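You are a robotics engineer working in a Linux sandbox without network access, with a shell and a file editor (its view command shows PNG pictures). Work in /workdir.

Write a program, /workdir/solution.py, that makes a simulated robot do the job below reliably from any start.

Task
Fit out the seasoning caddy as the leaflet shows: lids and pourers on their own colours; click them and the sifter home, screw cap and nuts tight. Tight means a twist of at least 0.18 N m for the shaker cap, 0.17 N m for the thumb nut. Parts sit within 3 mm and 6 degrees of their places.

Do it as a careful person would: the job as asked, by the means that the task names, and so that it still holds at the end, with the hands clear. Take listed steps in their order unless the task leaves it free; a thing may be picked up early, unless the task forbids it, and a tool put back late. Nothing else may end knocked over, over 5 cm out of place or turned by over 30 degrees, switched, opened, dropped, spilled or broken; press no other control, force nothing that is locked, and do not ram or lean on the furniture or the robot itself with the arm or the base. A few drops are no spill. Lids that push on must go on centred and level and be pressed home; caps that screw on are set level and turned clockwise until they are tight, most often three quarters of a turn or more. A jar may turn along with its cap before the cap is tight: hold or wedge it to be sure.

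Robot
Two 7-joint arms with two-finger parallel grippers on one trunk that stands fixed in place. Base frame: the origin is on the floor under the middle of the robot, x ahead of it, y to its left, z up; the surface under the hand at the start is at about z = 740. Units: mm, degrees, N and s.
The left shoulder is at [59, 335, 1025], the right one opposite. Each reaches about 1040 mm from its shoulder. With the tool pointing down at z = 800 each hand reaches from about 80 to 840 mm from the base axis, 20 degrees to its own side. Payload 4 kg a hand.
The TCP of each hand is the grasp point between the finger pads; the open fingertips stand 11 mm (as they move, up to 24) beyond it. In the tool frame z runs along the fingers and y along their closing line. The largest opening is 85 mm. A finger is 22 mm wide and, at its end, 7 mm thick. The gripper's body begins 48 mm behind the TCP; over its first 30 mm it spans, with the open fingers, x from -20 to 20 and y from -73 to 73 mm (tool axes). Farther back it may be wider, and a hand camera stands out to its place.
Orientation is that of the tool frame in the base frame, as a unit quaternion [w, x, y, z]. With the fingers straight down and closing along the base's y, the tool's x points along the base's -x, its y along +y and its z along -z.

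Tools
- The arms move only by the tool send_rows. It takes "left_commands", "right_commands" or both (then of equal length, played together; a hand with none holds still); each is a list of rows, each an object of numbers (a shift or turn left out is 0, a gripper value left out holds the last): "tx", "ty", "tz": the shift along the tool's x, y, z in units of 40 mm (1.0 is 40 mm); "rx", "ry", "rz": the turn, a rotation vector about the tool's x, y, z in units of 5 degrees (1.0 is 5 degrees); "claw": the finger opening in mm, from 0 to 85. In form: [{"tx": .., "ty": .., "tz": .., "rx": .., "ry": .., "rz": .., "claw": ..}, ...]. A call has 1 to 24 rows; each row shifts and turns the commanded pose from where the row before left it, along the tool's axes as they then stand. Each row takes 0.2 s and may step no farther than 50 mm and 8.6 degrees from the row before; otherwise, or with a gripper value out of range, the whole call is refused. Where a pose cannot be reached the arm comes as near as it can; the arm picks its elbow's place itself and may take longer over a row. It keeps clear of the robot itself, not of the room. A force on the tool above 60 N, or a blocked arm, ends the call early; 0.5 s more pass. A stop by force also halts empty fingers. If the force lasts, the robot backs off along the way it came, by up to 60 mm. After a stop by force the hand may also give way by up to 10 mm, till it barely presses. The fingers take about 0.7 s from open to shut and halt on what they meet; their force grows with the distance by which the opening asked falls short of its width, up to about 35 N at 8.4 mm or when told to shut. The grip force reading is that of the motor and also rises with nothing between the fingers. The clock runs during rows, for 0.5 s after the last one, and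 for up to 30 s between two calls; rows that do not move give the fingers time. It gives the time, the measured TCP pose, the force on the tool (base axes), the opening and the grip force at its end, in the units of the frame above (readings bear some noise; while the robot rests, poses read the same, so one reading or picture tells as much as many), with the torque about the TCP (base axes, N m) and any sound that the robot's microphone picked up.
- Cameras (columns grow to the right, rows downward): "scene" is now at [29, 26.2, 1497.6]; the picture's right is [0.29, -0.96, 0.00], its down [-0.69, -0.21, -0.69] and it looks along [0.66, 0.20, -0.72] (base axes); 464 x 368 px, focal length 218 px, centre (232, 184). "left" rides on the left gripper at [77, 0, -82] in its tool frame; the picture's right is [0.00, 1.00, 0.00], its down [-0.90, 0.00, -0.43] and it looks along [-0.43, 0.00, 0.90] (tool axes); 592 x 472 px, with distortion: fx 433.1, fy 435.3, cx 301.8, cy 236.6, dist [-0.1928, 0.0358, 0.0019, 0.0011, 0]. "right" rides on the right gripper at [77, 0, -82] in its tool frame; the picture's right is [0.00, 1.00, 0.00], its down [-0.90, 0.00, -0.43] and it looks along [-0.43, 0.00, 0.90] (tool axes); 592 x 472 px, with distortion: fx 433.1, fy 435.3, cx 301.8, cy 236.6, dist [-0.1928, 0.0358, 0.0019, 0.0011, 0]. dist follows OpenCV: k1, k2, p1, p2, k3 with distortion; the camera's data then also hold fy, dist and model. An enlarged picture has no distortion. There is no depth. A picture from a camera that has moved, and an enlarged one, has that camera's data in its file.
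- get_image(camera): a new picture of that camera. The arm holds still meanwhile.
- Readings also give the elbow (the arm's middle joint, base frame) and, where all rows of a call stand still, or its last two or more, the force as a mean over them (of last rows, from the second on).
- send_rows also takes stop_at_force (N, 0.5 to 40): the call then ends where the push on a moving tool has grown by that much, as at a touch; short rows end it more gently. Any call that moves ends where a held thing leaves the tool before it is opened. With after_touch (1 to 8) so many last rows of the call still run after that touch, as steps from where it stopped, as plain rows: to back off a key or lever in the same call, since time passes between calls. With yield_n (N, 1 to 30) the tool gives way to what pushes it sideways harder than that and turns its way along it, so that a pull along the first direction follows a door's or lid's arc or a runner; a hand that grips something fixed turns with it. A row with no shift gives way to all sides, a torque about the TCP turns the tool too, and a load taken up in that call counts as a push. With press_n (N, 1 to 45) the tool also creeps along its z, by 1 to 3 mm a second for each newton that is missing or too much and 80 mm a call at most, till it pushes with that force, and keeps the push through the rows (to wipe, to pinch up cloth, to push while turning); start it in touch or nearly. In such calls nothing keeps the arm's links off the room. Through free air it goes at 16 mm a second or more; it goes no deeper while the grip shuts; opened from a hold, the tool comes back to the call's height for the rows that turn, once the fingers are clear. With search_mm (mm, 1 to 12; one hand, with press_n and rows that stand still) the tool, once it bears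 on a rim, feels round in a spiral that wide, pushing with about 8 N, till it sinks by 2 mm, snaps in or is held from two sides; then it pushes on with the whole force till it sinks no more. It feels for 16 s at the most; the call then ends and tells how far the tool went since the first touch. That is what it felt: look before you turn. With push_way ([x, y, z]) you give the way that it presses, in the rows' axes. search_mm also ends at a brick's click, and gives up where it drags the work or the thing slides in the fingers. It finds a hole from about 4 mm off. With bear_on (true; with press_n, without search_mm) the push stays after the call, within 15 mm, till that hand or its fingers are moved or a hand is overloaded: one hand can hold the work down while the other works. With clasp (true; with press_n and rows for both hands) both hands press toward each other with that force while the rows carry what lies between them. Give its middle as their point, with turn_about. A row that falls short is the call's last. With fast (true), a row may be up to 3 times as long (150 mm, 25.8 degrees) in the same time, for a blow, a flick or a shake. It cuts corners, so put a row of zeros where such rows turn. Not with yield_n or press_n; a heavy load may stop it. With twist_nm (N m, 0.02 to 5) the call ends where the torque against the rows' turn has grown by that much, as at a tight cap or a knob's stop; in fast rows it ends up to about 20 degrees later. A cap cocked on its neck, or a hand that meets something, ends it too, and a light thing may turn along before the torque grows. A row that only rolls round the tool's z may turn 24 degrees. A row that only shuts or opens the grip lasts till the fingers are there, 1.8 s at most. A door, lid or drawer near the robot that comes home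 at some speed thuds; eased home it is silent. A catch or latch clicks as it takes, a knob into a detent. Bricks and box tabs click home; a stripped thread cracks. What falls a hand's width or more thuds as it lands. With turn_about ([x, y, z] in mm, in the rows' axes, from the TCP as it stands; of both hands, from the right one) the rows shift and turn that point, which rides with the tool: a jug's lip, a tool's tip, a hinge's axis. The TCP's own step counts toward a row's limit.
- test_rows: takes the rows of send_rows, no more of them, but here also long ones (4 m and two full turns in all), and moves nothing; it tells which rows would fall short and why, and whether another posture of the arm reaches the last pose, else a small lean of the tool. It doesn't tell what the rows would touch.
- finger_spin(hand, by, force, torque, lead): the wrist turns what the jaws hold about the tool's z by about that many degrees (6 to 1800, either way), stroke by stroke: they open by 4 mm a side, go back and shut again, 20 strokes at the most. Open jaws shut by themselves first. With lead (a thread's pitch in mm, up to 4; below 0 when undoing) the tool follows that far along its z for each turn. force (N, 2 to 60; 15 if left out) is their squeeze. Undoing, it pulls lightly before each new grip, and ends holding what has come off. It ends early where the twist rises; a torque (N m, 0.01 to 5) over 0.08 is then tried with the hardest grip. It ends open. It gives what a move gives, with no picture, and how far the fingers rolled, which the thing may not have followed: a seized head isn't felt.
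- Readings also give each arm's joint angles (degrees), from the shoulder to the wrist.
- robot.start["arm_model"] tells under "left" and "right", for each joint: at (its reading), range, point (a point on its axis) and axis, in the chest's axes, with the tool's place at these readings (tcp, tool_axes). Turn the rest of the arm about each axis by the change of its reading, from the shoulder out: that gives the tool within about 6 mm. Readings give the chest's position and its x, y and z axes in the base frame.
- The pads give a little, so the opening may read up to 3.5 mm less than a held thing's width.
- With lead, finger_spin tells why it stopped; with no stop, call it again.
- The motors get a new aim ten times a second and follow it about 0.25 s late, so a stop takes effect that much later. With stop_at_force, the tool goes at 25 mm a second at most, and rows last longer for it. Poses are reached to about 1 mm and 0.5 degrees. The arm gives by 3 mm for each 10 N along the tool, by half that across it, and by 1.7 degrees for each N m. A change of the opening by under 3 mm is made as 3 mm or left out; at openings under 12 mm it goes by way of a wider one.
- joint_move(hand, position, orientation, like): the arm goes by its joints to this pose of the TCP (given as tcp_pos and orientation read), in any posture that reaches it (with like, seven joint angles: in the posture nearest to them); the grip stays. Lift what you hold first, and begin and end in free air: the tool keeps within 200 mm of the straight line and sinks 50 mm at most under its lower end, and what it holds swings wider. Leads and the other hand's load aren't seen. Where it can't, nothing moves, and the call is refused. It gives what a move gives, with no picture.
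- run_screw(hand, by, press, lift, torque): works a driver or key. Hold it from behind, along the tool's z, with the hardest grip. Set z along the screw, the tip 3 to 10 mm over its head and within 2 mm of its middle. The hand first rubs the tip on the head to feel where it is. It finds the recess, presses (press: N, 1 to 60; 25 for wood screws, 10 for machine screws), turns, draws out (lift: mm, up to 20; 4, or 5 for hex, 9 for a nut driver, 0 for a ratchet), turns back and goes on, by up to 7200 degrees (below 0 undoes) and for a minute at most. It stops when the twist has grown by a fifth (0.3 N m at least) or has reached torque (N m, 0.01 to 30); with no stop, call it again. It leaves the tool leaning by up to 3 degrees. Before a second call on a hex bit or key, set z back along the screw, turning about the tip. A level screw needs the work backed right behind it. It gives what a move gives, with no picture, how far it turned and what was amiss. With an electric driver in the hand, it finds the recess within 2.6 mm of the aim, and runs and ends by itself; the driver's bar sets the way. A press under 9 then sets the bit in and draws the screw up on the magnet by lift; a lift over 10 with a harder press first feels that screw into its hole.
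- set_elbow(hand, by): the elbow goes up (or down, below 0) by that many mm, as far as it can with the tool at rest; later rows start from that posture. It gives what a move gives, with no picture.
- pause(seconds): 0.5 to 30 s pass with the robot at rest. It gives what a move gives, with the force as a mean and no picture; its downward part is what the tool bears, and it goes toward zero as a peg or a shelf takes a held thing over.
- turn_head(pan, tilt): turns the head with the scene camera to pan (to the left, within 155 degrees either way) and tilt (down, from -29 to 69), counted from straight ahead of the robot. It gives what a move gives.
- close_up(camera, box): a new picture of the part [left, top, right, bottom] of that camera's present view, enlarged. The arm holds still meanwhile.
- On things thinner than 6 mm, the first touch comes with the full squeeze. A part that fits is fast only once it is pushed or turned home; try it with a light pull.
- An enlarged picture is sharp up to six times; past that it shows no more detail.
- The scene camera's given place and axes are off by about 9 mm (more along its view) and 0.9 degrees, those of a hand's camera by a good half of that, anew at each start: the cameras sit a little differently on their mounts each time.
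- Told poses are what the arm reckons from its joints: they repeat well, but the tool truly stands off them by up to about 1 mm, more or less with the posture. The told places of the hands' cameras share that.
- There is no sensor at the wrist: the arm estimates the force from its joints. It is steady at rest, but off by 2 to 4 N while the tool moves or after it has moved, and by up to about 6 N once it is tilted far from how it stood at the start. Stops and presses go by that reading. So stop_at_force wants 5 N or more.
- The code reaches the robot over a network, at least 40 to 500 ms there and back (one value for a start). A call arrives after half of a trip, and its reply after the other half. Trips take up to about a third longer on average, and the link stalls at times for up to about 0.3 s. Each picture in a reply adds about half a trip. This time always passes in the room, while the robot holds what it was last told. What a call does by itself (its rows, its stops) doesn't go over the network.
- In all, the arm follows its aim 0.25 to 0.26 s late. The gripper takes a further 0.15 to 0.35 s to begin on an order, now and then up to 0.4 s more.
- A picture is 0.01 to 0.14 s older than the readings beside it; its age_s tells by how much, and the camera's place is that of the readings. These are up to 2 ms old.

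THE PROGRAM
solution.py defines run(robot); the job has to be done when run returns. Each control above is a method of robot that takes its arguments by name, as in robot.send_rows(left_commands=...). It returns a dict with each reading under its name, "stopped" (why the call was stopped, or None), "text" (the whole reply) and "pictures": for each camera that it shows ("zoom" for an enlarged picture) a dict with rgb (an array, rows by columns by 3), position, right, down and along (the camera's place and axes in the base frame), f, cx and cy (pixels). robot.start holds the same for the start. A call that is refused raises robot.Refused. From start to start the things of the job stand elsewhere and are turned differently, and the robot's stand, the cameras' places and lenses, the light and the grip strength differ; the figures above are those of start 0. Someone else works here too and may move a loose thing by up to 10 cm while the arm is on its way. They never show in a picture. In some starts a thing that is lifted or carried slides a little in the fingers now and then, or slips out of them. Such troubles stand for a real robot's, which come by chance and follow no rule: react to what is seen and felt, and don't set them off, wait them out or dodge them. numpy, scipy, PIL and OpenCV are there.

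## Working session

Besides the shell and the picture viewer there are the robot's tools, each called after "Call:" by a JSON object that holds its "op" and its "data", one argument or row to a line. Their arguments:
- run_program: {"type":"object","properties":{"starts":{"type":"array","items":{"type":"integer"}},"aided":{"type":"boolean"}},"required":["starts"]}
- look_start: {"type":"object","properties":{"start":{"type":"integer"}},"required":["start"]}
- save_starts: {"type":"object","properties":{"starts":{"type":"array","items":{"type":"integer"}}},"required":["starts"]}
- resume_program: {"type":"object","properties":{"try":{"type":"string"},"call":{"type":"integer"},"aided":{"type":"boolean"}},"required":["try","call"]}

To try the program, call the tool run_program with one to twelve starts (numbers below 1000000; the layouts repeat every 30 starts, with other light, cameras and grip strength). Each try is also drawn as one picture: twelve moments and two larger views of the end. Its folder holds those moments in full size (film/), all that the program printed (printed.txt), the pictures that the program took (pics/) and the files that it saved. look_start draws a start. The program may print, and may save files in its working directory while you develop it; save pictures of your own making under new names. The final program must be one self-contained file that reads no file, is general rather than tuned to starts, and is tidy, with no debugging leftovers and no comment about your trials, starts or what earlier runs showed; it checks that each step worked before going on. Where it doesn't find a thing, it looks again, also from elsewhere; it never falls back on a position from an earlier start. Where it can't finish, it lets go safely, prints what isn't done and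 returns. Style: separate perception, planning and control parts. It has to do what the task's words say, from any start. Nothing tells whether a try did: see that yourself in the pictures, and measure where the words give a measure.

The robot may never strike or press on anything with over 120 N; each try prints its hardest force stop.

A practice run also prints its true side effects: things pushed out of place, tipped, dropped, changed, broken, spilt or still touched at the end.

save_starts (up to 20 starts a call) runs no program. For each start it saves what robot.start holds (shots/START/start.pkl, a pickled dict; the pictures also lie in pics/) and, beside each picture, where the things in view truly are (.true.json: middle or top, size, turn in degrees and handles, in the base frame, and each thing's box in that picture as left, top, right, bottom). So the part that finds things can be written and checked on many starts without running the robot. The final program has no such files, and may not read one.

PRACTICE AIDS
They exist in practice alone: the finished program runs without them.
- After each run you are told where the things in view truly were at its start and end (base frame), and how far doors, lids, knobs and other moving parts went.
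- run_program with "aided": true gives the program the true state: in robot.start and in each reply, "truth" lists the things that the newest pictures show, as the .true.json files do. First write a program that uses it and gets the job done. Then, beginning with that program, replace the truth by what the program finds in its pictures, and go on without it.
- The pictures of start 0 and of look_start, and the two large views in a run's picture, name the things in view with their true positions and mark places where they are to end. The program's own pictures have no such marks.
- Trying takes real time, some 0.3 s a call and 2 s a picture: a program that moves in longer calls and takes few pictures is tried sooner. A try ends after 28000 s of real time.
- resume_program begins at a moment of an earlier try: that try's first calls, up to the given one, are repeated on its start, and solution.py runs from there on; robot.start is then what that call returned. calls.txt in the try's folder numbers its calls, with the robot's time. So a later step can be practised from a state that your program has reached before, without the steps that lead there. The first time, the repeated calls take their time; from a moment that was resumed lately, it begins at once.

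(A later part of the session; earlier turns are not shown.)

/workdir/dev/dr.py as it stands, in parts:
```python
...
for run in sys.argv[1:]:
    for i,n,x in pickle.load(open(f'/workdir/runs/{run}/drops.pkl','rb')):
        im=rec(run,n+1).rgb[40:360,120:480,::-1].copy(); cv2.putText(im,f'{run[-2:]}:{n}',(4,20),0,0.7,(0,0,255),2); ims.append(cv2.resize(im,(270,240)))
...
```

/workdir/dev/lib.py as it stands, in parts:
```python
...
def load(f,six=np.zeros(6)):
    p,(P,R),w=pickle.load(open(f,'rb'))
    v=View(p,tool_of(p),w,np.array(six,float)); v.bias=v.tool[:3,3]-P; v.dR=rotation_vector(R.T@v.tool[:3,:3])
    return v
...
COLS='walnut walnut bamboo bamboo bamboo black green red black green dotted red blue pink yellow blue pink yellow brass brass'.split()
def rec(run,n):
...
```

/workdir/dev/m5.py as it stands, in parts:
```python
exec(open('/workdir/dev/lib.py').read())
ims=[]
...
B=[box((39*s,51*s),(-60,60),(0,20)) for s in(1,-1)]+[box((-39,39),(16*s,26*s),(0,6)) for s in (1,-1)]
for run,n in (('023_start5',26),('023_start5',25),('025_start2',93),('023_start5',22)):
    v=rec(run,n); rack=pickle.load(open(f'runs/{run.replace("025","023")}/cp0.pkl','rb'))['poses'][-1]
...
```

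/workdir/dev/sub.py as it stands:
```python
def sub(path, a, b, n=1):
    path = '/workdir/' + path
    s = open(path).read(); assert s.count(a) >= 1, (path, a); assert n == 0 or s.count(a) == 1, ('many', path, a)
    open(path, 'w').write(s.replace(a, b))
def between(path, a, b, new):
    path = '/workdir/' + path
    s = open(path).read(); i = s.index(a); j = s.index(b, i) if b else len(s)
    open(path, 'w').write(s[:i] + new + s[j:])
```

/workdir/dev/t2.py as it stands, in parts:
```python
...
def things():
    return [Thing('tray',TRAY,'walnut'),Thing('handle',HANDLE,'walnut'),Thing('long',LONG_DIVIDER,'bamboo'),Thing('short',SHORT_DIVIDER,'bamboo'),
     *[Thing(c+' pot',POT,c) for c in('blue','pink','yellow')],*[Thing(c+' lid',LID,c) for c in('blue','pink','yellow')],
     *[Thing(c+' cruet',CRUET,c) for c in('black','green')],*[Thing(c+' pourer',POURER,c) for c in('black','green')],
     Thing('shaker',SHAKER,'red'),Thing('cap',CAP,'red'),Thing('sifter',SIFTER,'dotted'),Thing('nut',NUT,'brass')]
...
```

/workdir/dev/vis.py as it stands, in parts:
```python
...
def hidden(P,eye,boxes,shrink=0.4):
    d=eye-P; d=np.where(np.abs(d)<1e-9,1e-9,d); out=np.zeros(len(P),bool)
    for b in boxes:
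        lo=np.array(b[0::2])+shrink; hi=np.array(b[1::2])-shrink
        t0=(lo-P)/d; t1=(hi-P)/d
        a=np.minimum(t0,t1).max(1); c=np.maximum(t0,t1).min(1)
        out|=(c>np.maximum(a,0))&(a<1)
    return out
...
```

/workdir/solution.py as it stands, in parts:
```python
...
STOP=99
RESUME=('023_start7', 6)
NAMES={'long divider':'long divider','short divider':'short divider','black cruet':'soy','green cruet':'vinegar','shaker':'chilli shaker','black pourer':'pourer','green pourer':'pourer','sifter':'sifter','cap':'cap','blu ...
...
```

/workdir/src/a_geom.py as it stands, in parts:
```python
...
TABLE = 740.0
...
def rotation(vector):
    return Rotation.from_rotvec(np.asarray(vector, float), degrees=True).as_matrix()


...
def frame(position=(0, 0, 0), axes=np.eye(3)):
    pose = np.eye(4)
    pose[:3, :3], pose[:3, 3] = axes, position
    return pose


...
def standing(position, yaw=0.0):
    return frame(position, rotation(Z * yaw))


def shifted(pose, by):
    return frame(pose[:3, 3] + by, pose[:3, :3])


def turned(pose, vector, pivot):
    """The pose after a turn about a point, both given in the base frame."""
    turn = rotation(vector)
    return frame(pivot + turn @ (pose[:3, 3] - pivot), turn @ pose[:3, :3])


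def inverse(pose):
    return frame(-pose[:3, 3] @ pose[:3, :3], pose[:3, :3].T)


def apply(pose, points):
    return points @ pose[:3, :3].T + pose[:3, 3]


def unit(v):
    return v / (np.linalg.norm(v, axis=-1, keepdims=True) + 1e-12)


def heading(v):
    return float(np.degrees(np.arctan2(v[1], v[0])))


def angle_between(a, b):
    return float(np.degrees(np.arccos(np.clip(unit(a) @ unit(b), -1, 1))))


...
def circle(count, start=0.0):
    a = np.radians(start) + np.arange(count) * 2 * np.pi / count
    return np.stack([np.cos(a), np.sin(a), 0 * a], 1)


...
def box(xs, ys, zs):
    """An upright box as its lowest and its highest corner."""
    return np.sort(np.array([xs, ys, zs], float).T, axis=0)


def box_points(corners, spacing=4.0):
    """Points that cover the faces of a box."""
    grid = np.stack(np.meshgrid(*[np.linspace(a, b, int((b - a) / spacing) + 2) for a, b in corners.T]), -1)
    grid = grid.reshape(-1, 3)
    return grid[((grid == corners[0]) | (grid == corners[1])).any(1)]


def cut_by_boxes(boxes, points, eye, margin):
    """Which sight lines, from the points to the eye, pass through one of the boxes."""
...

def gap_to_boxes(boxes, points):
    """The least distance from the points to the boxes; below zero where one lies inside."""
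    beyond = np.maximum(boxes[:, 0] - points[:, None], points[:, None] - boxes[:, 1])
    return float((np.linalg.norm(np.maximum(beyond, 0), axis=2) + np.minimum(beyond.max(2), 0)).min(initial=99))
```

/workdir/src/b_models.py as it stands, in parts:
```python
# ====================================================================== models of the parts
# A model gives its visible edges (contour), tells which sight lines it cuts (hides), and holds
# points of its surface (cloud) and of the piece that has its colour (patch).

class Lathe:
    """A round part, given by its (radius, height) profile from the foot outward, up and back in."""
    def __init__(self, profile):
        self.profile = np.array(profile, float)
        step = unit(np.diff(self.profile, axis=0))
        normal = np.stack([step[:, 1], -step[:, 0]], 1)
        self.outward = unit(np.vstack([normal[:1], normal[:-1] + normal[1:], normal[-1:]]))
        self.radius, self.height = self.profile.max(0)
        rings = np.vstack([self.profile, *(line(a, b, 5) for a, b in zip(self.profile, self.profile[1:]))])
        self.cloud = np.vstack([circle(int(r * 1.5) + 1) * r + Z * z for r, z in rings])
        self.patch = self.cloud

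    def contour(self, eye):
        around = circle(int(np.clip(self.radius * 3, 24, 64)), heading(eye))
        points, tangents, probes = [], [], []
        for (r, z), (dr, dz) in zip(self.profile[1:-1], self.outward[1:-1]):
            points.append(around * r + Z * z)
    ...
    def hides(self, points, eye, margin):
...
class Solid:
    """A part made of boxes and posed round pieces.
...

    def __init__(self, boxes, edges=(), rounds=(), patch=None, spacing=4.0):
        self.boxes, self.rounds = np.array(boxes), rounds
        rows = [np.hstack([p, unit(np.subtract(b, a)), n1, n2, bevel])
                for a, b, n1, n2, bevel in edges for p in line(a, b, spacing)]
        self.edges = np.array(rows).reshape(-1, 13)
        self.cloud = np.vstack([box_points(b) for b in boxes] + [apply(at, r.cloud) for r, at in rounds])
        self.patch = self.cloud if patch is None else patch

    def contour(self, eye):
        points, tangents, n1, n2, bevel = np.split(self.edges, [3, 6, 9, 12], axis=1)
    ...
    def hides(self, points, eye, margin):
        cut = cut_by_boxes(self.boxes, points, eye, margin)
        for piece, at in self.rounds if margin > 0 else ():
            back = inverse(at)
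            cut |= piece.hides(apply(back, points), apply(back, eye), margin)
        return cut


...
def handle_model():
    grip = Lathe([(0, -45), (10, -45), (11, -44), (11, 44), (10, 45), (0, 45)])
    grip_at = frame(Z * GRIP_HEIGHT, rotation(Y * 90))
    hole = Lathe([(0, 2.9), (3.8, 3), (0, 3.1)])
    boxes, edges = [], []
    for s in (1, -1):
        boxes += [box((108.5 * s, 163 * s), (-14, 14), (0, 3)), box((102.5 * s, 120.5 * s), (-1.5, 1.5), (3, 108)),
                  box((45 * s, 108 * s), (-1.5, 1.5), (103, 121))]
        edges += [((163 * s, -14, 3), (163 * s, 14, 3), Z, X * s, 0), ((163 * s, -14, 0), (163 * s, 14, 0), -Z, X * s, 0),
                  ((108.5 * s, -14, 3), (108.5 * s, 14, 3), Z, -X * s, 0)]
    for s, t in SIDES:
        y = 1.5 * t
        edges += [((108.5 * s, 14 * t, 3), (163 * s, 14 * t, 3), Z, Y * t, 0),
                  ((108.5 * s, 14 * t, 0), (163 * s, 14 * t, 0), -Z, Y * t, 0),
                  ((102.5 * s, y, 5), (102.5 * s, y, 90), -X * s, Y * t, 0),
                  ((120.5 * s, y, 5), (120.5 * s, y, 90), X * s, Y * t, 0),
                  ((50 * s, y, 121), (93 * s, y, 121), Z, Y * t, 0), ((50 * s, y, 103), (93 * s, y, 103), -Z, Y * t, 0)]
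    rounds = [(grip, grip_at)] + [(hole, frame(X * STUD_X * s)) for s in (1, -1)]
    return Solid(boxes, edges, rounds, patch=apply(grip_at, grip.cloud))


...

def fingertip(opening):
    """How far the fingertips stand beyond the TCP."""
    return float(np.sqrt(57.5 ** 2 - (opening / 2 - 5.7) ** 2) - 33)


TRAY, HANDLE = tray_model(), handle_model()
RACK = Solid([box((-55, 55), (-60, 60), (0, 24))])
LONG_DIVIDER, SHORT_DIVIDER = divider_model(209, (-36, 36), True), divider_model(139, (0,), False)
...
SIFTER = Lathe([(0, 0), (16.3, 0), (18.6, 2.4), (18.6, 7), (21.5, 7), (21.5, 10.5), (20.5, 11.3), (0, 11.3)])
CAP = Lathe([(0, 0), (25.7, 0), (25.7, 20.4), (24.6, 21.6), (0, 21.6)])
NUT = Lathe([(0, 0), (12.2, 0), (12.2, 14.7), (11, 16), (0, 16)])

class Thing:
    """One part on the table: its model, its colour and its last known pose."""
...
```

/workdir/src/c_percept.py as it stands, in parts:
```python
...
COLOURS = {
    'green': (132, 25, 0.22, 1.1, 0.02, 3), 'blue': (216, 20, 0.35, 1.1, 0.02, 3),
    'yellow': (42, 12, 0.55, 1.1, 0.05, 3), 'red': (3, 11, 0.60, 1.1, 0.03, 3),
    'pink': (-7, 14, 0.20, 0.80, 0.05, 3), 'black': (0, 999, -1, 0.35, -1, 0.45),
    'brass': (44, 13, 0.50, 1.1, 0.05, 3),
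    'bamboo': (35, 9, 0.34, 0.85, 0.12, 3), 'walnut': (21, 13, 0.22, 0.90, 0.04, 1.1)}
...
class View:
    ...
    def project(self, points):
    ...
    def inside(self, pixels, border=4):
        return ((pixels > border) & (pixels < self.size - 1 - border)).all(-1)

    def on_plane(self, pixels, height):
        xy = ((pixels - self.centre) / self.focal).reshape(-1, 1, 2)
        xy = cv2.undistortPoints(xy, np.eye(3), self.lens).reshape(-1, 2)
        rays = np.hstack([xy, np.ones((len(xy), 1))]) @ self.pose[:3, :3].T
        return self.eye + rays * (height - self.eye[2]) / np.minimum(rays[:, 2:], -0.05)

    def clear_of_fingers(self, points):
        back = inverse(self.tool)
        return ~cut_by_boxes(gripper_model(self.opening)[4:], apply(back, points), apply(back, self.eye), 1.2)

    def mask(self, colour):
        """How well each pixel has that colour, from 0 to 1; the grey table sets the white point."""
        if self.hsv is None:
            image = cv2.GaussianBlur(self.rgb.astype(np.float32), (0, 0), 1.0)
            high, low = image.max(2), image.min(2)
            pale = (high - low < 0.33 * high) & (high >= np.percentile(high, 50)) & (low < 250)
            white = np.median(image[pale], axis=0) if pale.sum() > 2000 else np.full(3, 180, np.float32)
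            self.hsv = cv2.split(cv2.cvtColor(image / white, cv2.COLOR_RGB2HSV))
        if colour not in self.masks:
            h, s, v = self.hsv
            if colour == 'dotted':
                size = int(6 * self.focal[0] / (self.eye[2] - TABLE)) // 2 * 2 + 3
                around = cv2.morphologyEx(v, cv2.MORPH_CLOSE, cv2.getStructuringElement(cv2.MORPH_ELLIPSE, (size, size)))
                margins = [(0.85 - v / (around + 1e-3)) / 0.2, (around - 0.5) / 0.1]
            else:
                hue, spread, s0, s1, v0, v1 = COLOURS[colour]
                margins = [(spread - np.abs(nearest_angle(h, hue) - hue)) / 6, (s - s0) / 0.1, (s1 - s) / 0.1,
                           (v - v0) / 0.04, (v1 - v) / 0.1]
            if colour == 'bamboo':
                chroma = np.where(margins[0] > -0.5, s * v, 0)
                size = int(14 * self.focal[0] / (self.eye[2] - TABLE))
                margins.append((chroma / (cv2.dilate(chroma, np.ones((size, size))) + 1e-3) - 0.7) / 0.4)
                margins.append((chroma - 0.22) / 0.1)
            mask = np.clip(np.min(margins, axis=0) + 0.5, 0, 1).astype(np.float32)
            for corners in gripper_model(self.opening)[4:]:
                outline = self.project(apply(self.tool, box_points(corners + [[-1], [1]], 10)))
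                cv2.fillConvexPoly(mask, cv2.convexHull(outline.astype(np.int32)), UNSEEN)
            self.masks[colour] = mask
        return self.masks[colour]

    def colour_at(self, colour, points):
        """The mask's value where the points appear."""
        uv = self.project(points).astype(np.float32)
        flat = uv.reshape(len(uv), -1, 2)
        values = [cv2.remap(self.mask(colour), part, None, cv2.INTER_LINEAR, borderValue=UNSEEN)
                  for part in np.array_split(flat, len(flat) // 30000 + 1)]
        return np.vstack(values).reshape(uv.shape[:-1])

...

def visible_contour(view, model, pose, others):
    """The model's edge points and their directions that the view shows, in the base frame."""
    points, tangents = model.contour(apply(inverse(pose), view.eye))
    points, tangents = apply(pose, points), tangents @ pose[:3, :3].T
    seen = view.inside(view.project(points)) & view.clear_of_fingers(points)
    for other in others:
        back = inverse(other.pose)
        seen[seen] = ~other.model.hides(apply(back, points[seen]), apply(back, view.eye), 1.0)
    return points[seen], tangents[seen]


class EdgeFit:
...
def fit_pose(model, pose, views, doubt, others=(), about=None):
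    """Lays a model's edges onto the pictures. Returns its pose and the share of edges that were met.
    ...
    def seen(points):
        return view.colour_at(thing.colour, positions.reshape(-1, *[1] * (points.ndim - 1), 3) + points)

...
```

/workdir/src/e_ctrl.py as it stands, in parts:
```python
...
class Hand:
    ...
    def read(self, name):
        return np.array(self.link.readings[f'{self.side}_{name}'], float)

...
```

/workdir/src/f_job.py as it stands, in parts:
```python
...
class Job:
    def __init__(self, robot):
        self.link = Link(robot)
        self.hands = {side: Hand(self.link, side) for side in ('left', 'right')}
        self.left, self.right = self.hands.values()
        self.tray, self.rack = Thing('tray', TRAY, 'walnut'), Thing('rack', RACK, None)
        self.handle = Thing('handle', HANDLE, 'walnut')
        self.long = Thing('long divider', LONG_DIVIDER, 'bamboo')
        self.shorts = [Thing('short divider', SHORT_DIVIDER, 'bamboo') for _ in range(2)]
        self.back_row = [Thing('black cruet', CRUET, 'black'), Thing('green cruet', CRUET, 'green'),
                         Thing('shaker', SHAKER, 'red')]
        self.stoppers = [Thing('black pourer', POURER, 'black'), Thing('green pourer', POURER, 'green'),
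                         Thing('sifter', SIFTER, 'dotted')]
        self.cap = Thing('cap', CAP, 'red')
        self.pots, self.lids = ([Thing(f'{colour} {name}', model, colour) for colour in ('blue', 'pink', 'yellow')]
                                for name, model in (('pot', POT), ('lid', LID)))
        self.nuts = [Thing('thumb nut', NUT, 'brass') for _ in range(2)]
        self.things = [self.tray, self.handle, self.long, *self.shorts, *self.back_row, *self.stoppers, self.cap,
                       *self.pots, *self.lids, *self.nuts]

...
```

View /workdir/tmp/a.png

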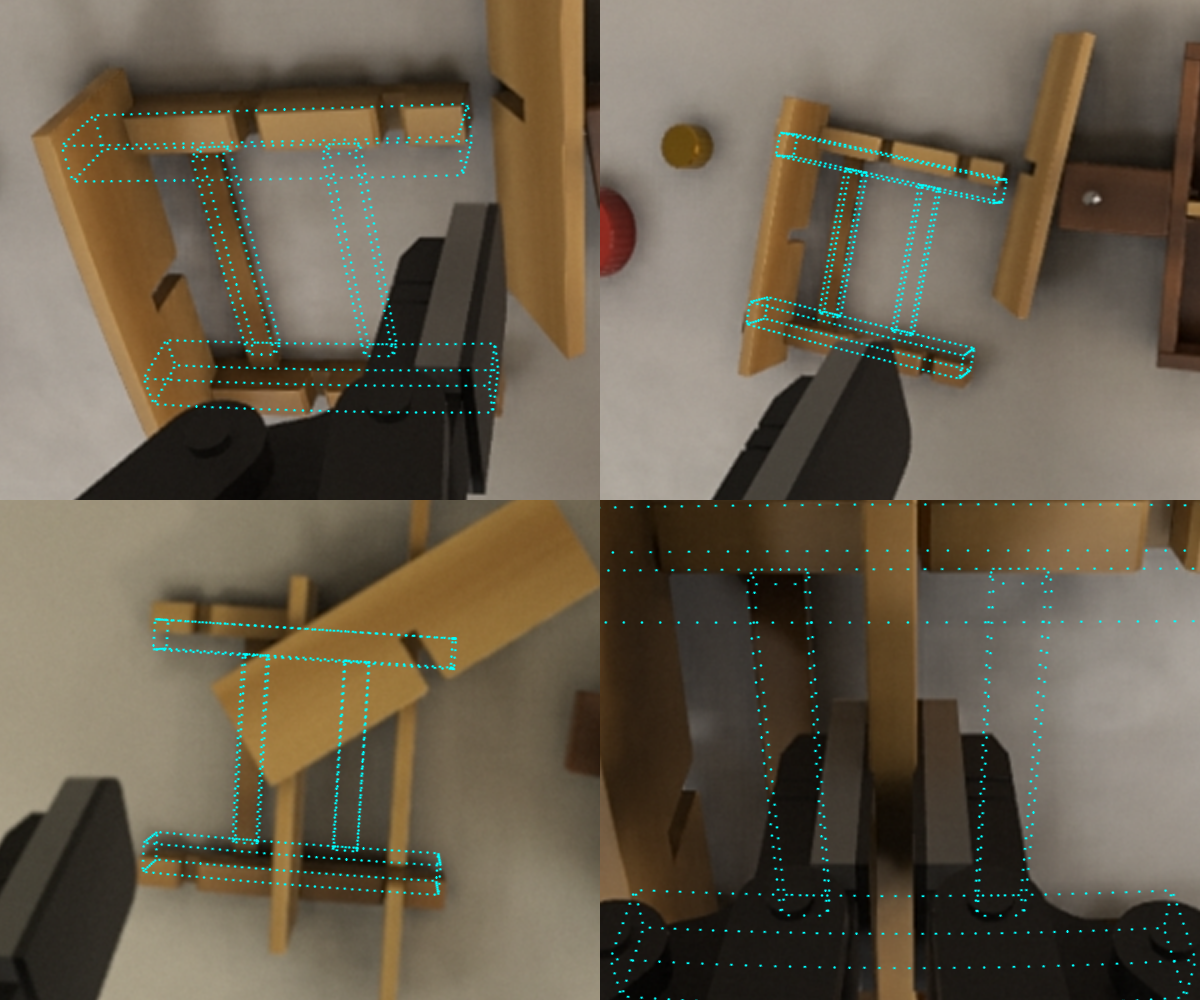

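```bash
cd /workdir; cp -r src old/src_b; python3 - <<'E'
exec(open('dev/sub.py').read())
p='src/b_models.py'
sub(p,"""# A model gives its visible edges (contour), tells which sight lines it cuts (hides), and holds
# points of its surface (cloud) and of the piece that has its colour (patch).
""","""# A model gives its visible edges (contour), tells which sight lines it cuts (hides), and holds
# points of its surface (cloud) and of the piece that has its colour (patch). Its lumps are
# sets of points whose convex hulls together make up that piece.
""")
sub(p,"""        self.patch = self.cloud

    def contour(self, eye):
        around""","""        self.patch = self.cloud
        self.lumps = [np.vstack([circle(14) * r + Z * z for r, z in ends])
                      for ends in zip(self.profile, self.profile[1:]) if ends[1][1] - ends[0][1] > 2.2]

    def contour(self, eye):
        around""")
sub(p,"def __init__(self, boxes, edges=(), rounds=(), patch=None, spacing=4.0):","def __init__(self, boxes, edges=(), rounds=(), patch=None, lumps=None, spacing=4.0):")
sub(p,"""        self.patch = self.cloud if patch is None else patch
""","""        self.patch = self.cloud if patch is None else patch
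        self.lumps = lumps or [box_points(b, 999) for b in boxes]
""")
sub(p,"patch=apply(grip_at, grip.cloud))","patch=apply(grip_at, grip.cloud), lumps=[apply(grip_at, grip.lumps[0])])")
sub(p,"RACK = Solid([box((-55, 55), (-60, 60), (0, 24))])","RACK = Solid([box((45 * s, 59 * s), (-61, 61), (0, 22)) for s in (1, -1)] + [box((-45, 45), (15, 27), (0, 7))])")
sub(p,"CAP = Lathe([(0, 0), (25.7, 0),","CAP = Lathe([(0, 19), (22.5, 19), (22.5, 0), (25.7, 0),")
sub(p,"NUT = Lathe([(0, 0), (12.2, 0),","NUT = Lathe([(0, 12), (3.4, 12), (3.4, 0), (12.2, 0),")
p='src/c_percept.py'
sub(p,"""def visible_contour(view, model, pose, others):""","""def hidden(view, points, things, margin=1.0):
    \"\"\"Which of the points lie behind one of the things.\"\"\"
    behind = np.zeros(len(points), bool)
    for thing in things:
        back = inverse(thing.pose)
        local, eye = apply(back, points), apply(back, view.eye)
        near = ~behind & cut_by_boxes(bounds(thing.model)[None], local, eye, margin)
        behind[near] = thing.model.hides(local[near], eye, margin)
    return behind


def visible_contour(view, model, pose, others):""")
sub(p,"""    for other in others:
        back = inverse(other.pose)
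        seen[seen] = ~other.model.hides(apply(back, points[seen]), apply(back, view.eye), 1.0)
""","""    seen[seen] = ~hidden(view, points[seen], others)
""")
sub(p,"""    def on_plane(self, pixels, height):
        xy = ((pixels - self.centre) / self.focal).reshape(-1, 1, 2)
        xy = cv2.undistortPoints(xy, np.eye(3), self.lens).reshape(-1, 2)
        rays = np.hstack([xy, np.ones((len(xy), 1))]) @ self.pose[:3, :3].T
        return""","""    def rays(self, pixels):
        xy = ((pixels - self.centre) / self.focal).reshape(-1, 1, 2)
        xy = cv2.undistortPoints(xy, np.eye(3), self.lens).reshape(-1, 2)
        return np.hstack([xy, np.ones((len(xy), 1))]) @ self.pose[:3, :3].T

    def on_plane(self, pixels, height):
        rays = self.rays(pixels)
        return""")
sub(p,"""            else:
                hue, spread, s0, s1, v0, v1 = COLOURS[colour]
""","""            elif colour == 'white':
                size = int(50 * self.focal[0] / (self.eye[2] - TABLE))
                around = cv2.morphologyEx(v, cv2.MORPH_OPEN, np.ones((size, size)))
                margins = [(v / (around + 1e-3) - 1.15) / 0.1, (0.22 - s) / 0.1]
            else:
                hue, spread, s0, s1, v0, v1 = COLOURS[colour]
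""")
open(p,'a').write('''

class Outline:
    """What a view tells of a thing's outline near a spot: where its colour shows, and where it could."""

    def __init__(self, view, thing, known, spot):
        reach = np.linalg.norm(np.ptp(np.vstack(thing.model.lumps), axis=0)) / 2 + 18
        distance = np.linalg.norm(spot - view.eye)
        self.view, self.size = view, 72 if reach < 70 else 110
        self.pitch = 2 * reach * view.focal[0] / distance / self.size
        self.corner = view.project(spot) - self.pitch * self.size / 2
        pixels = self.corner + self.pitch * np.indices((self.size, self.size)).reshape(2, -1).T[:, ::-1]
        rays = unit(view.rays(pixels))
        in_front, far = (view.eye + rays * depth for depth in (distance - 8, 2 * distance))
        colour = view.colour_at(tint(thing), far[:, None])[:, 0]
        telling = view.inside(pixels) & view.clear_of_fingers(far) & ~hidden(view, in_front, known)
        telling &= ~((colour > 0.3) & hidden(view, far, lookalikes(thing, known), 2.0))
        self.weight, self.colour = (part.reshape(self.size, -1).astype(np.float32) for part in (telling, telling * colour))

    def agreement(self, model, poses):
        """For each pose, the area that outline and colour share, and the area of both together."""
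        corners = [np.einsum('nij,kj->nki', poses[:, :3, :3], lump) + poses[:, None, :3, 3] for lump in model.lumps]
        corners = [np.round((self.view.project(c) - self.corner) / self.pitch * 8).astype(np.int32) for c in corners]
        shared, covered = np.zeros((2, len(poses)))
        for index in range(len(poses)):
            canvas = np.zeros((self.size, self.size), np.float32)
            for lump in corners:
                cv2.fillConvexPoly(canvas, cv2.convexHull(lump[index]), 1, shift=3)
            shared[index], covered[index] = np.vdot(canvas, self.colour), np.vdot(canvas, self.weight)
        return shared, covered + 0.6 * (self.colour.sum() - shared) + 1


def tint(thing):
    return 'white' if thing.colour == 'dotted' else thing.colour


def lookalikes(thing, known):
    """The known things that may show this one's colour."""
    tans = ('yellow', 'brass', 'bamboo', 'walnut')
    kin = next((group for group in (tans, ('red', 'pink', 'walnut'), ('black', 'walnut')) if thing.colour in group), ())
    return [other for other in known if other.colour == thing.colour
            or other.colour in kin and not (other.colour == 'walnut' and thing.colour in ('bamboo', 'black', 'red', 'pink'))]


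def clues(view, thing, known):
    """The spots where a view shows a thing's colour that the known things don't account for, the likeliest first."""
    rows, columns = np.nonzero(view.mask(tint(thing)) > 0.5)
    if not len(rows):
        return []
    spare = ~hidden(view, view.on_plane(np.stack([columns, rows], 1).astype(float), TABLE), lookalikes(thing, known), 3.0)
    image = np.zeros(view.rgb.shape[:2], np.uint8)
    image[rows[spare], columns[spare]] = 1
    image = cv2.morphologyEx(image, cv2.MORPH_OPEN, np.ones((3, 3)))
    _, _, stats, centres = cv2.connectedComponentsWithStats(cv2.morphologyEx(image, cv2.MORPH_CLOSE, np.ones((7, 7))))
    sides = np.sort(np.ptp(np.vstack(thing.model.lumps), axis=0))
    shares = stats[1:, cv2.CC_STAT_AREA] * ((view.eye[2] - TABLE) / view.focal[0]) ** 2 / (0.75 * sides[1] * sides[2])
    return [view.on_plane(centres[1:][index][None], TABLE + 20)[0]
            for index in np.argsort(np.abs(np.log(shares))) if 0.15 < shares[index] < 4]


def middle_of_colour(views, thing, known, spot):
    """The middle of the space near a spot that has the thing's colour in all views."""
    reach = np.ptp(np.vstack(thing.model.lumps), axis=0).max() / 2 + 25
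    across = np.linspace(-reach, reach, 25)
    grid = np.stack(np.meshgrid(spot[0] + across, spot[1] + across, np.arange(TABLE - 20, TABLE + 130, 5)), -1).reshape(-1, 3)
    weight = np.ones(len(grid))
    for view in views:
        weight *= view.colour_at(tint(thing), grid[:, None])[:, 0] + 0.03
        likely = weight > 0.01
        beyond = view.eye + 2 * (grid[likely] - view.eye)
        weight[likely] *= np.where(hidden(view, beyond, lookalikes(thing, known), 2.0), 0.25, 1)
    weight = weight ** 3 + 1e-30
    return weight @ grid / weight.sum()


def pose_from_all_round(views, thing, known, spot):
    """The pose of a thing that lies anyhow near a spot, and a merit from 0 to 1."""
    model, random = thing.model, np.random.default_rng(0)
    corners = np.vstack(model.lumps)
    centre = frame((corners.min(0) + corners.max(0)) / 2)
    middle = middle_of_colour(views, thing, known, spot)
    outlines = [Outline(view, thing, known, middle) for view in views]

    def overlap(poses):
        poses = np.array(poses)
        shared, whole = np.sum([outline.agreement(model, poses) for outline in outlines], axis=0)
        depth = TABLE - (poses[:, 2, :3] @ corners.T + poses[:, 2, 3:]).min(1)
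        return shared / whole - 0.01 * np.maximum(depth - 1, 0)

    def climb(pose):
        for spread in (1.0, 0.7, 0.5, 0.35, 0.2):
            steps = random.normal(size=(50, 6)) * spread * (4, 4, 6, 12, 12, 12 if isinstance(model, Lathe) else 8)
            poses = [pose] + [shifted(turned(pose, step[3:], (pose @ centre)[:3, 3]), step[:3]) for step in steps]
            scores = overlap(poses)
            blend = steps[np.argsort(-scores[1:])[:8]].mean(0)
            poses.append(shifted(turned(pose, blend[3:], (pose @ centre)[:3, 3]), blend[:3]))
            pose = poses[np.argmax([*scores, *overlap(poses[-1:])])]
        return pose

    starts = [frame(middle, rotation(Z * yaw) @ rotation(X * roll)) @ inverse(centre)
              for roll in range(0, 181, 30) for yaw in range(0, 360, 15 if roll % 180 or isinstance(model, Solid) else 360)]
    picked = []
    for index in np.argsort(-overlap(starts)):
        axes = [0, 2] if isinstance(model, Solid) else [2]
        if len(picked) < 5 and all(np.abs(np.diag(starts[index].T @ other)[axes]).min() < 0.85 for other in picked):
            picked.append(frame(axes=starts[index][:3, :3]))
    rough = [climb(frame(middle, pose[:3, :3]) @ inverse(centre)) for pose in picked]
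    rough = [rough[index] for index in np.argsort(-overlap(rough))[:3]]
    twins = [pose @ centre @ frame(axes=rotation(X * 180)) @ inverse(centre) for pose in rough]
    candidates = rough + [twin if isinstance(model, Solid) else climb(twin) for twin in twins]
    if model is HANDLE:
        level = frame((rough[0] @ centre)[:3, 3], rotation(Z * heading(rough[0][:3, 0])))
        candidates = [level @ frame(axes=rotation(X * roll)) @ inverse(centre) for roll in range(-105, 106, 15)]
        candidates = [pose for pose in candidates if apply(pose, model.cloud)[:, 2].min() > TABLE - 20] or rough
    results = []
    for pose in candidates:
        doubt = (2, 2, 2, 5, 5, 0) if isinstance(model, Lathe) else (2, 2, 3, 5, 2, 2)
        pose, support = fit_pose(model, pose, views, doubt, known, pose @ centre)
        count = sum(len(visible_contour(view, model, pose, known)[0]) for view in views)
        share = max(overlap([pose])[0], 0)
        results.append((count * (support - 0.25) * share ** 2, support * share, pose))
        note('  candidate', (pose @ centre)[:3, 3], pose[:3, 2], count, support, share, results[-1][0])
    return max(results, key=lambda result: result[0])[:0:-1]
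''')
sub('src/a_geom.py','''def gap_to_boxes(''','''def gap_to_boxes(''')
sub('src/b_models.py','''def fingertip(opening):''','''def bounds(model):
    return np.array([model.cloud.min(0), model.cloud.max(0)])


def fingertip(opening):''')
sub('src/f_job.py',"Thing('rack', RACK, None)","Thing('rack', RACK, 'bamboo')")
E
cat > dev/t5.py <<'E'
exec(open('/workdir/dev/lib.py').read())
V='v' in sys.argv
if V:
    def note(*a): print(*[round(x,2) if isinstance(x,float) else x for x in a])
runs=['025_start2','026_start9','026_start10','026_start11','027_start7']; src={'025_start2':'023_start2','027_start7':'023_start7'}
sel=[a for a in sys.argv[1:] if ':' in a]; ims=[]; out={}
for run in runs:
    cp=pickle.load(open(f'runs/{src.get(run,run)}/cp0.pkl','rb')); rack=Thing('rack',RACK,'bamboo'); rack.pose=cp['poses'][-1]
    if (cp['poses'][2][:3,3]-rack.position)@rack.pose[:3,1]>0: rack.pose=rack.pose@standing((0,0,0),180)
    for i,n,x in pickle.load(open(f'runs/{run}/drops.pkl','rb')):
        tag=f'{run[9:]}:{n}'
        if sel and tag not in sel: continue
        vs=[rec(run,n+k) for k in range(4)]; th=vs[0].things[i]; known=[t for t in vs[0].things if t.pose is not None and t is not th]+[rack]
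        t0=time.time(); cl=clues(vs[0],th,known); c=np.array(x['centre'],float)
        d=[np.linalg.norm(k[:2]-c[:2]) for k in cl]; k=int(np.argmin(d)) if d else -1
        pose,merit=pose_from_all_round(vs,th,known,cl[k] if k>=0 and d[k]<60 else c)
        mid=apply(pose,bounds(th.model).mean(0))
        print(tag,COLS[i],f'clue {k}/{len(cl)} d{d[k] if d else -1:.0f}','merit %.2f'%merit,'err',(mid-c).round(0) if 'none' not in x else mid.round(0),'tilt %.0f'%angle_between(pose[:3,2],Z),x.get('tilt'),'%.1fs'%(time.time()-t0))
        out[tag]=(run,n,i,pose,rack.pose)
        for v in vs[1:4] if sel else vs[2:3]:
            s=max(50,np.ptp(th.model.cloud,axis=0).max()*1.0); u=v.project(mid); M=np.array([[110/s,0,110-u[0]*110/s],[0,110/s,110-u[1]*110/s]])
            im=cv2.warpAffine(v.rgb[...,::-1].copy(),M,(220,220),flags=cv2.INTER_CUBIC)
            if sel: ims.append(cv2.cvtColor(cv2.warpAffine((v.mask(tint(th))*255).astype(np.uint8),M,(220,220)),cv2.COLOR_GRAY2BGR))
            for q in v.project(visible_contour(v,th.model,pose,known)[0]): cv2.circle(im,tuple(np.round((M@[*q,1])*16).astype(int)),9,(255,255,0),-1,cv2.LINE_AA,4)
            cv2.putText(im,tag,(4,16),0,0.55,(0,0,255),2); ims.append(im)
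C=6 if sel else 8
while len(ims)%C: ims.append(ims[0]*0)
cv2.imwrite('tmp/a.png',np.vstack([np.hstack(ims[i:i+C]) for i in range(0,len(ims),C)]))
if not sel: pickle.dump(out,open('tmp/fallen.pkl','wb'))
E
python3 dev/t5.py
```

```text
2:18 black clue 0/5 d1 merit 0.36 err [ 0.  0. -0.] tilt 55 54 1.3s
2:24 green clue 0/1 d2 merit 0.49 err [-0. -1.  1.] tilt 88 90 1.3s
2:30 dotted clue 0/15 d23 merit 0.47 err [522. -86. 746.] tilt 3 None 1.2s
2:36 brass clue 0/2 d3 merit 0.54 err [710. 441. 747.] tilt 2 None 1.0s
2:42 brass clue 0/1 d156 merit 0.17 err [597. 355. 784.] tilt 70 None 1.1s
2:48 red clue 0/1 d52 merit 0.57 err [761. 601. 751.] tilt 1 None 1.0s
2:54 blue clue 0/1 d0 merit 0.49 err [ 0. -0. -0.] tilt 0 0 1.5s
2:60 pink clue 0/1 d2 merit 0.52 err [-0.  0.  0.] tilt 0 0 1.6s
2:66 yellow clue 0/1 d60 merit 0.45 err [-61.  13.  -0.] tilt 0 0 1.5s
2:72 pink clue 1/2 d8 merit 0.53 err [-0. -1.  1.] tilt 90 90 1.0s
2:80 green clue 0/1 d2 merit 0.47 err [ 0. -0.  1.] tilt 64 63 1.6s
2:86 black clue 0/2 d40 merit 0.28 err [0. 1. 1.] tilt 89 90 1.4s
2:92 bamboo clue 1/2 d32 merit 0.17 err [ 22. -24. -10.] tilt 95 90 1.0s
9:18 bamboo clue 0/1 d2 merit 0.65 err [-0. -0.  0.] tilt 90 90 1.3s
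9:24 walnut clue 3/5 d1 merit 0.53 err [ 0. -0.  0.] tilt 0 0 3.2s
9:30 red clue 0/1 d2 merit 0.43 err [ 0.  0. -1.] tilt 90 90 1.4s
9:36 black clue 0/7 d0 merit 0.55 err [-0. -0. -1.] tilt 1 0 1.2s
10:18 bamboo clue 0/1 d5 merit 0.57 err [-0.  1.  1.] tilt 88 85 1.4s
10:24 walnut clue 3/6 d8 merit 0.43 err [ 0.  1. -0.] tilt 0 0 3.2s
10:30 bamboo clue 0/2 d2 merit 0.59 err [-1.  1.  0.] tilt 86 87 1.2s
10:36 red clue 0/1 d4 merit 0.50 err [ 1. -0. -1.] tilt 90 90 1.3s
10:42 black clue 1/10 d4 merit 0.43 err [ 0.  1. -0.] tilt 90 90 1.1s
11:18 bamboo clue 0/1 d2 merit 0.59 err [-1.  1.  2.] tilt 90 90 1.4s
11:24 walnut clue 0/8 d47 merit 0.38 err [-1.  2.  2.] tilt 92 92 1.1s
11:30 bamboo clue 0/2 d2 merit 0.64 err [-2.  0.  2.] tilt 90 90 1.2s
11:36 red clue 0/1 d3 merit 0.55 err [-1.  1. -1.] tilt 92 90 1.3s
11:42 black clue 0/7 d2 merit 0.43 err [-1.  1.  1.] tilt 52 54 1.1s
7:50 black clue 0/5 d71 merit 0.10 err [-3. -3. 10.] tilt 60 90 1.3s
7:60 green clue 0/1 d6 merit 0.24 err [ -3. -11.  -1.] tilt 153 129 1.3s
7:66 dotted clue 1/13 d43 merit 0.38 err [563. 195. 754.] tilt 166 None 1.3s
7:72 brass clue -1/0 d-1 merit 0.03 err [615. 186. 763.] tilt 86 None 1.1s
7:78 red clue 0/1 d34 merit 0.45 err [567. 569. 755.] tilt 11 None 1.0s
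7:84 blue clue 0/1 d4 merit 0.62 err [ 1. -0.  1.] tilt 1 0 1.4s
7:90 pink clue 0/2 d8 merit 0.58 err [ 1. -1.  2.] tilt 24 24 1.5s
7:96 yellow clue 0/1 d3 merit 0.50 err [-0. -1. -1.] tilt 140 141 1.5s
7:103 pink clue 0/2 d9 merit 0.71 err [ 1. -1.  1.] tilt 70 70 1.0s
7:109 brass clue 0/1 d77 merit 0.01 err [704. 469. 809.] tilt 88 None 0.9s
```

View /workdir/tmp/a.png

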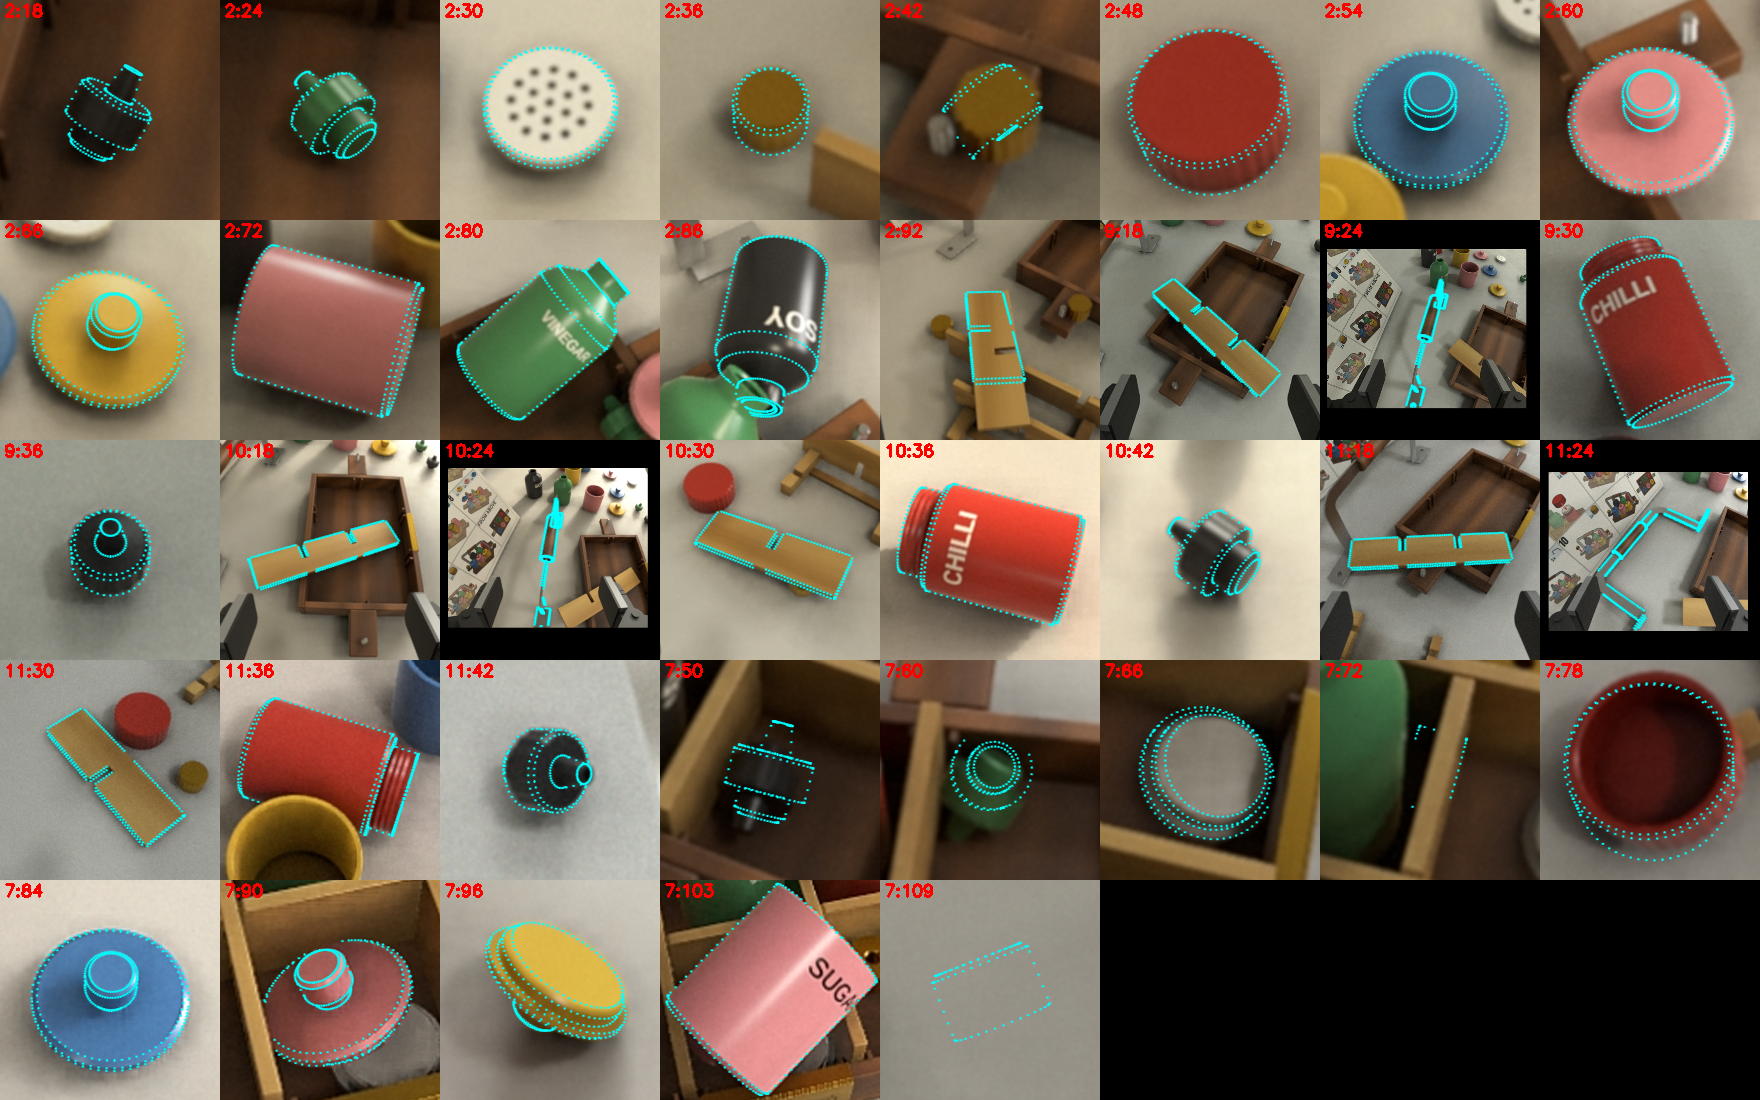

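```bash
cd /workdir; python3 - <<'E'
exec(open('dev/sub.py').read())
between('src/c_percept.py',"def lookalikes(","def clues(",'''def lookalikes(thing, known):
    """The known things that may show this one's colour."""
    kin = next((group for group in (('yellow', 'brass', 'bamboo'), ('red', 'pink')) if thing.colour in group), ())
    return [other for other in known if other.colour in (thing.colour, *kin)]


''')
sub('dev/t5.py',"""        pose,merit=pose_from_all_round(vs,th,known,cl[k] if k>=0 and d[k]<60 else c)
""","""        pose,merit=pose_from_all_round(vs,th,known,cl[k] if k>=0 and d[k]<100 else c)
""")
E
python3 dev/t5.py v 2:42 2:92 7:50 7:60 7:72 7:78 7:109 | cut -c1-120
```

```text
  candidate [595.77 354.46 782.4 ] [-0.01 -0.02  1.  ] 362 0.64 0.87 107.84
  candidate [595.01 353.82 782.86] [ 0.83 -0.4  -0.39] 453 0.29 0.84 13.96
  candidate [595.51 354.19 782.89] [ 0.93 -0.1  -0.36] 441 0.33 0.84 24.56
  candidate [595.89 354.28 781.85] [ 0.01  0.02 -1.  ] 399 0.37 0.87 36.33
  candidate [596.59 355.25 781.58] [-0.86  0.32  0.4 ] 351 0.37 0.85 30.12
  candidate [595.99 354.39 782.26] [-0.93  0.12  0.34] 344 0.37 0.86 29.91
2:42 brass clue 1/3 d21 merit 0.56 err [596. 354. 783.] tilt 1 None 1.1s
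  candidate [653.86 426.39 782.12] [-0.67 -0.73  0.17] 729 0.22 0.54 -7.22
  candidate [652.78 427.63 783.57] [0.73 0.68 0.02] 717 0.29 0.54 8.73
  candidate [655.6  425.07 780.35] [0.74 0.66 0.1 ] 715 0.29 0.52 7.04
  candidate [651.96 428.56 781.3 ] [ 0.66  0.72 -0.2 ] 738 0.21 0.56 -8.98
  candidate [653.48 426.91 783.26] [-0.73 -0.68 -0.02] 732 0.27 0.54 5.26
  candidate [651.02 430.05 780.95] [-0.74 -0.66 -0.08] 721 0.3 0.57 11.55
2:92 bamboo clue 1/2 d32 merit 0.17 err [ 22. -24. -10.] tilt 95 90 1.1s
  candidate [643.67 328.2  752.07] [-0.25  0.77  0.59] 245 0.18 0.49 -4.3
  candidate [648.49 326.78 752.51] [ 0.09  0.97 -0.21] 374 0.18 0.51 -6.96
  candidate [645.38 328.17 752.42] [ 0.29  0.89 -0.36] 306 0.22 0.51 -2.27
  candidate [644.48 323.74 752.78] [ 0.38 -0.46 -0.8 ] 275 0.22 0.49 -2.26
  candidate [644.27 323.11 756.46] [-0.34 -0.86  0.39] 300 0.23 0.51 -1.7
  candidate [644.76 324.09 751.89] [ 0.34 -0.67  0.66] 334 0.23 0.47 -1.67
7:50 black clue 0/5 d71 merit 0.11 err [43. 51. -8.] tilt 49 90 1.3s
  candidate [586.81 107.62 760.52] [-0.06  0.27  0.96] 652 0.34 0.61 22.35
  candidate [586.92 109.38 756.17] [-0.2   0.79 -0.58] 600 0.34 0.59 20.08
  candidate [588.01 105.65 761.13] [-0.25  0.45  0.85] 585 0.31 0.6 13.61
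  candidate [587.35 105.28 755.04] [ 0.05 -0.48 -0.88] 590 0.32 0.62 16.09
  candidate [587.28  99.16 760.51] [-0.07 -0.99  0.11] 443 0.22 0.57 -4.38
  candidate [584.58  99.83 756.16] [ 0.08 -0.45 -0.89] 520 0.4 0.59 27.34
7:60 green clue 0/1 d6 merit 0.24 err [ -3. -11.  -1.] tilt 153 129 1.3s
  candidate [651.24 243.38 770.32] [ 0.51 -0.25  0.83] 25 0.29 0.34 0.11
  candidate [651.27 242.64 770.4 ] [-0.52 -0.03  0.85] 27 0.34 0.34 0.27
  candidate [652.11 242.07 773.65] [ 0.5   0.52 -0.7 ] 51 0.26 0.33 0.05
  candidate [653.35 241.83 769.9 ] [-0.54  0.24 -0.8 ] 43 0.43 0.33 0.86
  candidate [653.78 241.65 769.68] [ 0.4   0.16 -0.9 ] 42 0.45 0.33 0.89
  candidate [653.33 244.02 770.71] [-0.42 -0.52  0.74] 31 0.37 0.33 0.41
7:72 brass clue 2/3 d63 merit 0.15 err [654. 242. 769.] tilt 155 None 0.9s
  candidate [567.25 569.16 754.9 ] [0.08 0.17 0.98] 653 0.53 0.85 132.53
  candidate [568.84 567.62 764.09] [ 0.65  0.21 -0.73] 821 0.35 0.84 55.39
  candidate [569.39 567.68 763.68] [-0.67 -0.42 -0.61] 846 0.34 0.84 54.08
  candidate [567.08 569.36 753.27] [-0.07 -0.02 -1.  ] 784 0.48 0.85 131.39
  candidate [567.64 567.73 759.15] [-0.65 -0.15  0.74] 631 0.38 0.82 56.41
  candidate [571.53 568.37 761.6 ] [0.65 0.49 0.58] 642 0.35 0.8 40.33
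7:78 red clue 0/1 d34 merit 0.45 err [567. 569. 755.] tilt 11 None 1.0s
  candidate [700.96 517.81 752.96] [ 0.96  0.29 -0.02] 418 0.64 0.79 99.84
  candidate [702.29 518.27 752.71] [-0.97 -0.26 -0.01] 407 0.65 0.8 103.46
  candidate [702.29 518.27 752.63] [-0.97 -0.26 -0.  ] 407 0.64 0.8 101.38
  candidate [702.28 518.25 752.8 ] [-0.96 -0.28 -0.01] 409 0.65 0.8 104.72
  candidate [700.98 517.78 753.  ] [ 0.96  0.28 -0.02] 418 0.63 0.78 98.59
  candidate [700.98 517.77 753.05] [ 0.96  0.28 -0.02] 418 0.64 0.78 98.87
7:109 brass clue 0/1 d77 merit 0.52 err [702. 518. 753.] tilt 90 None 0.9s
```

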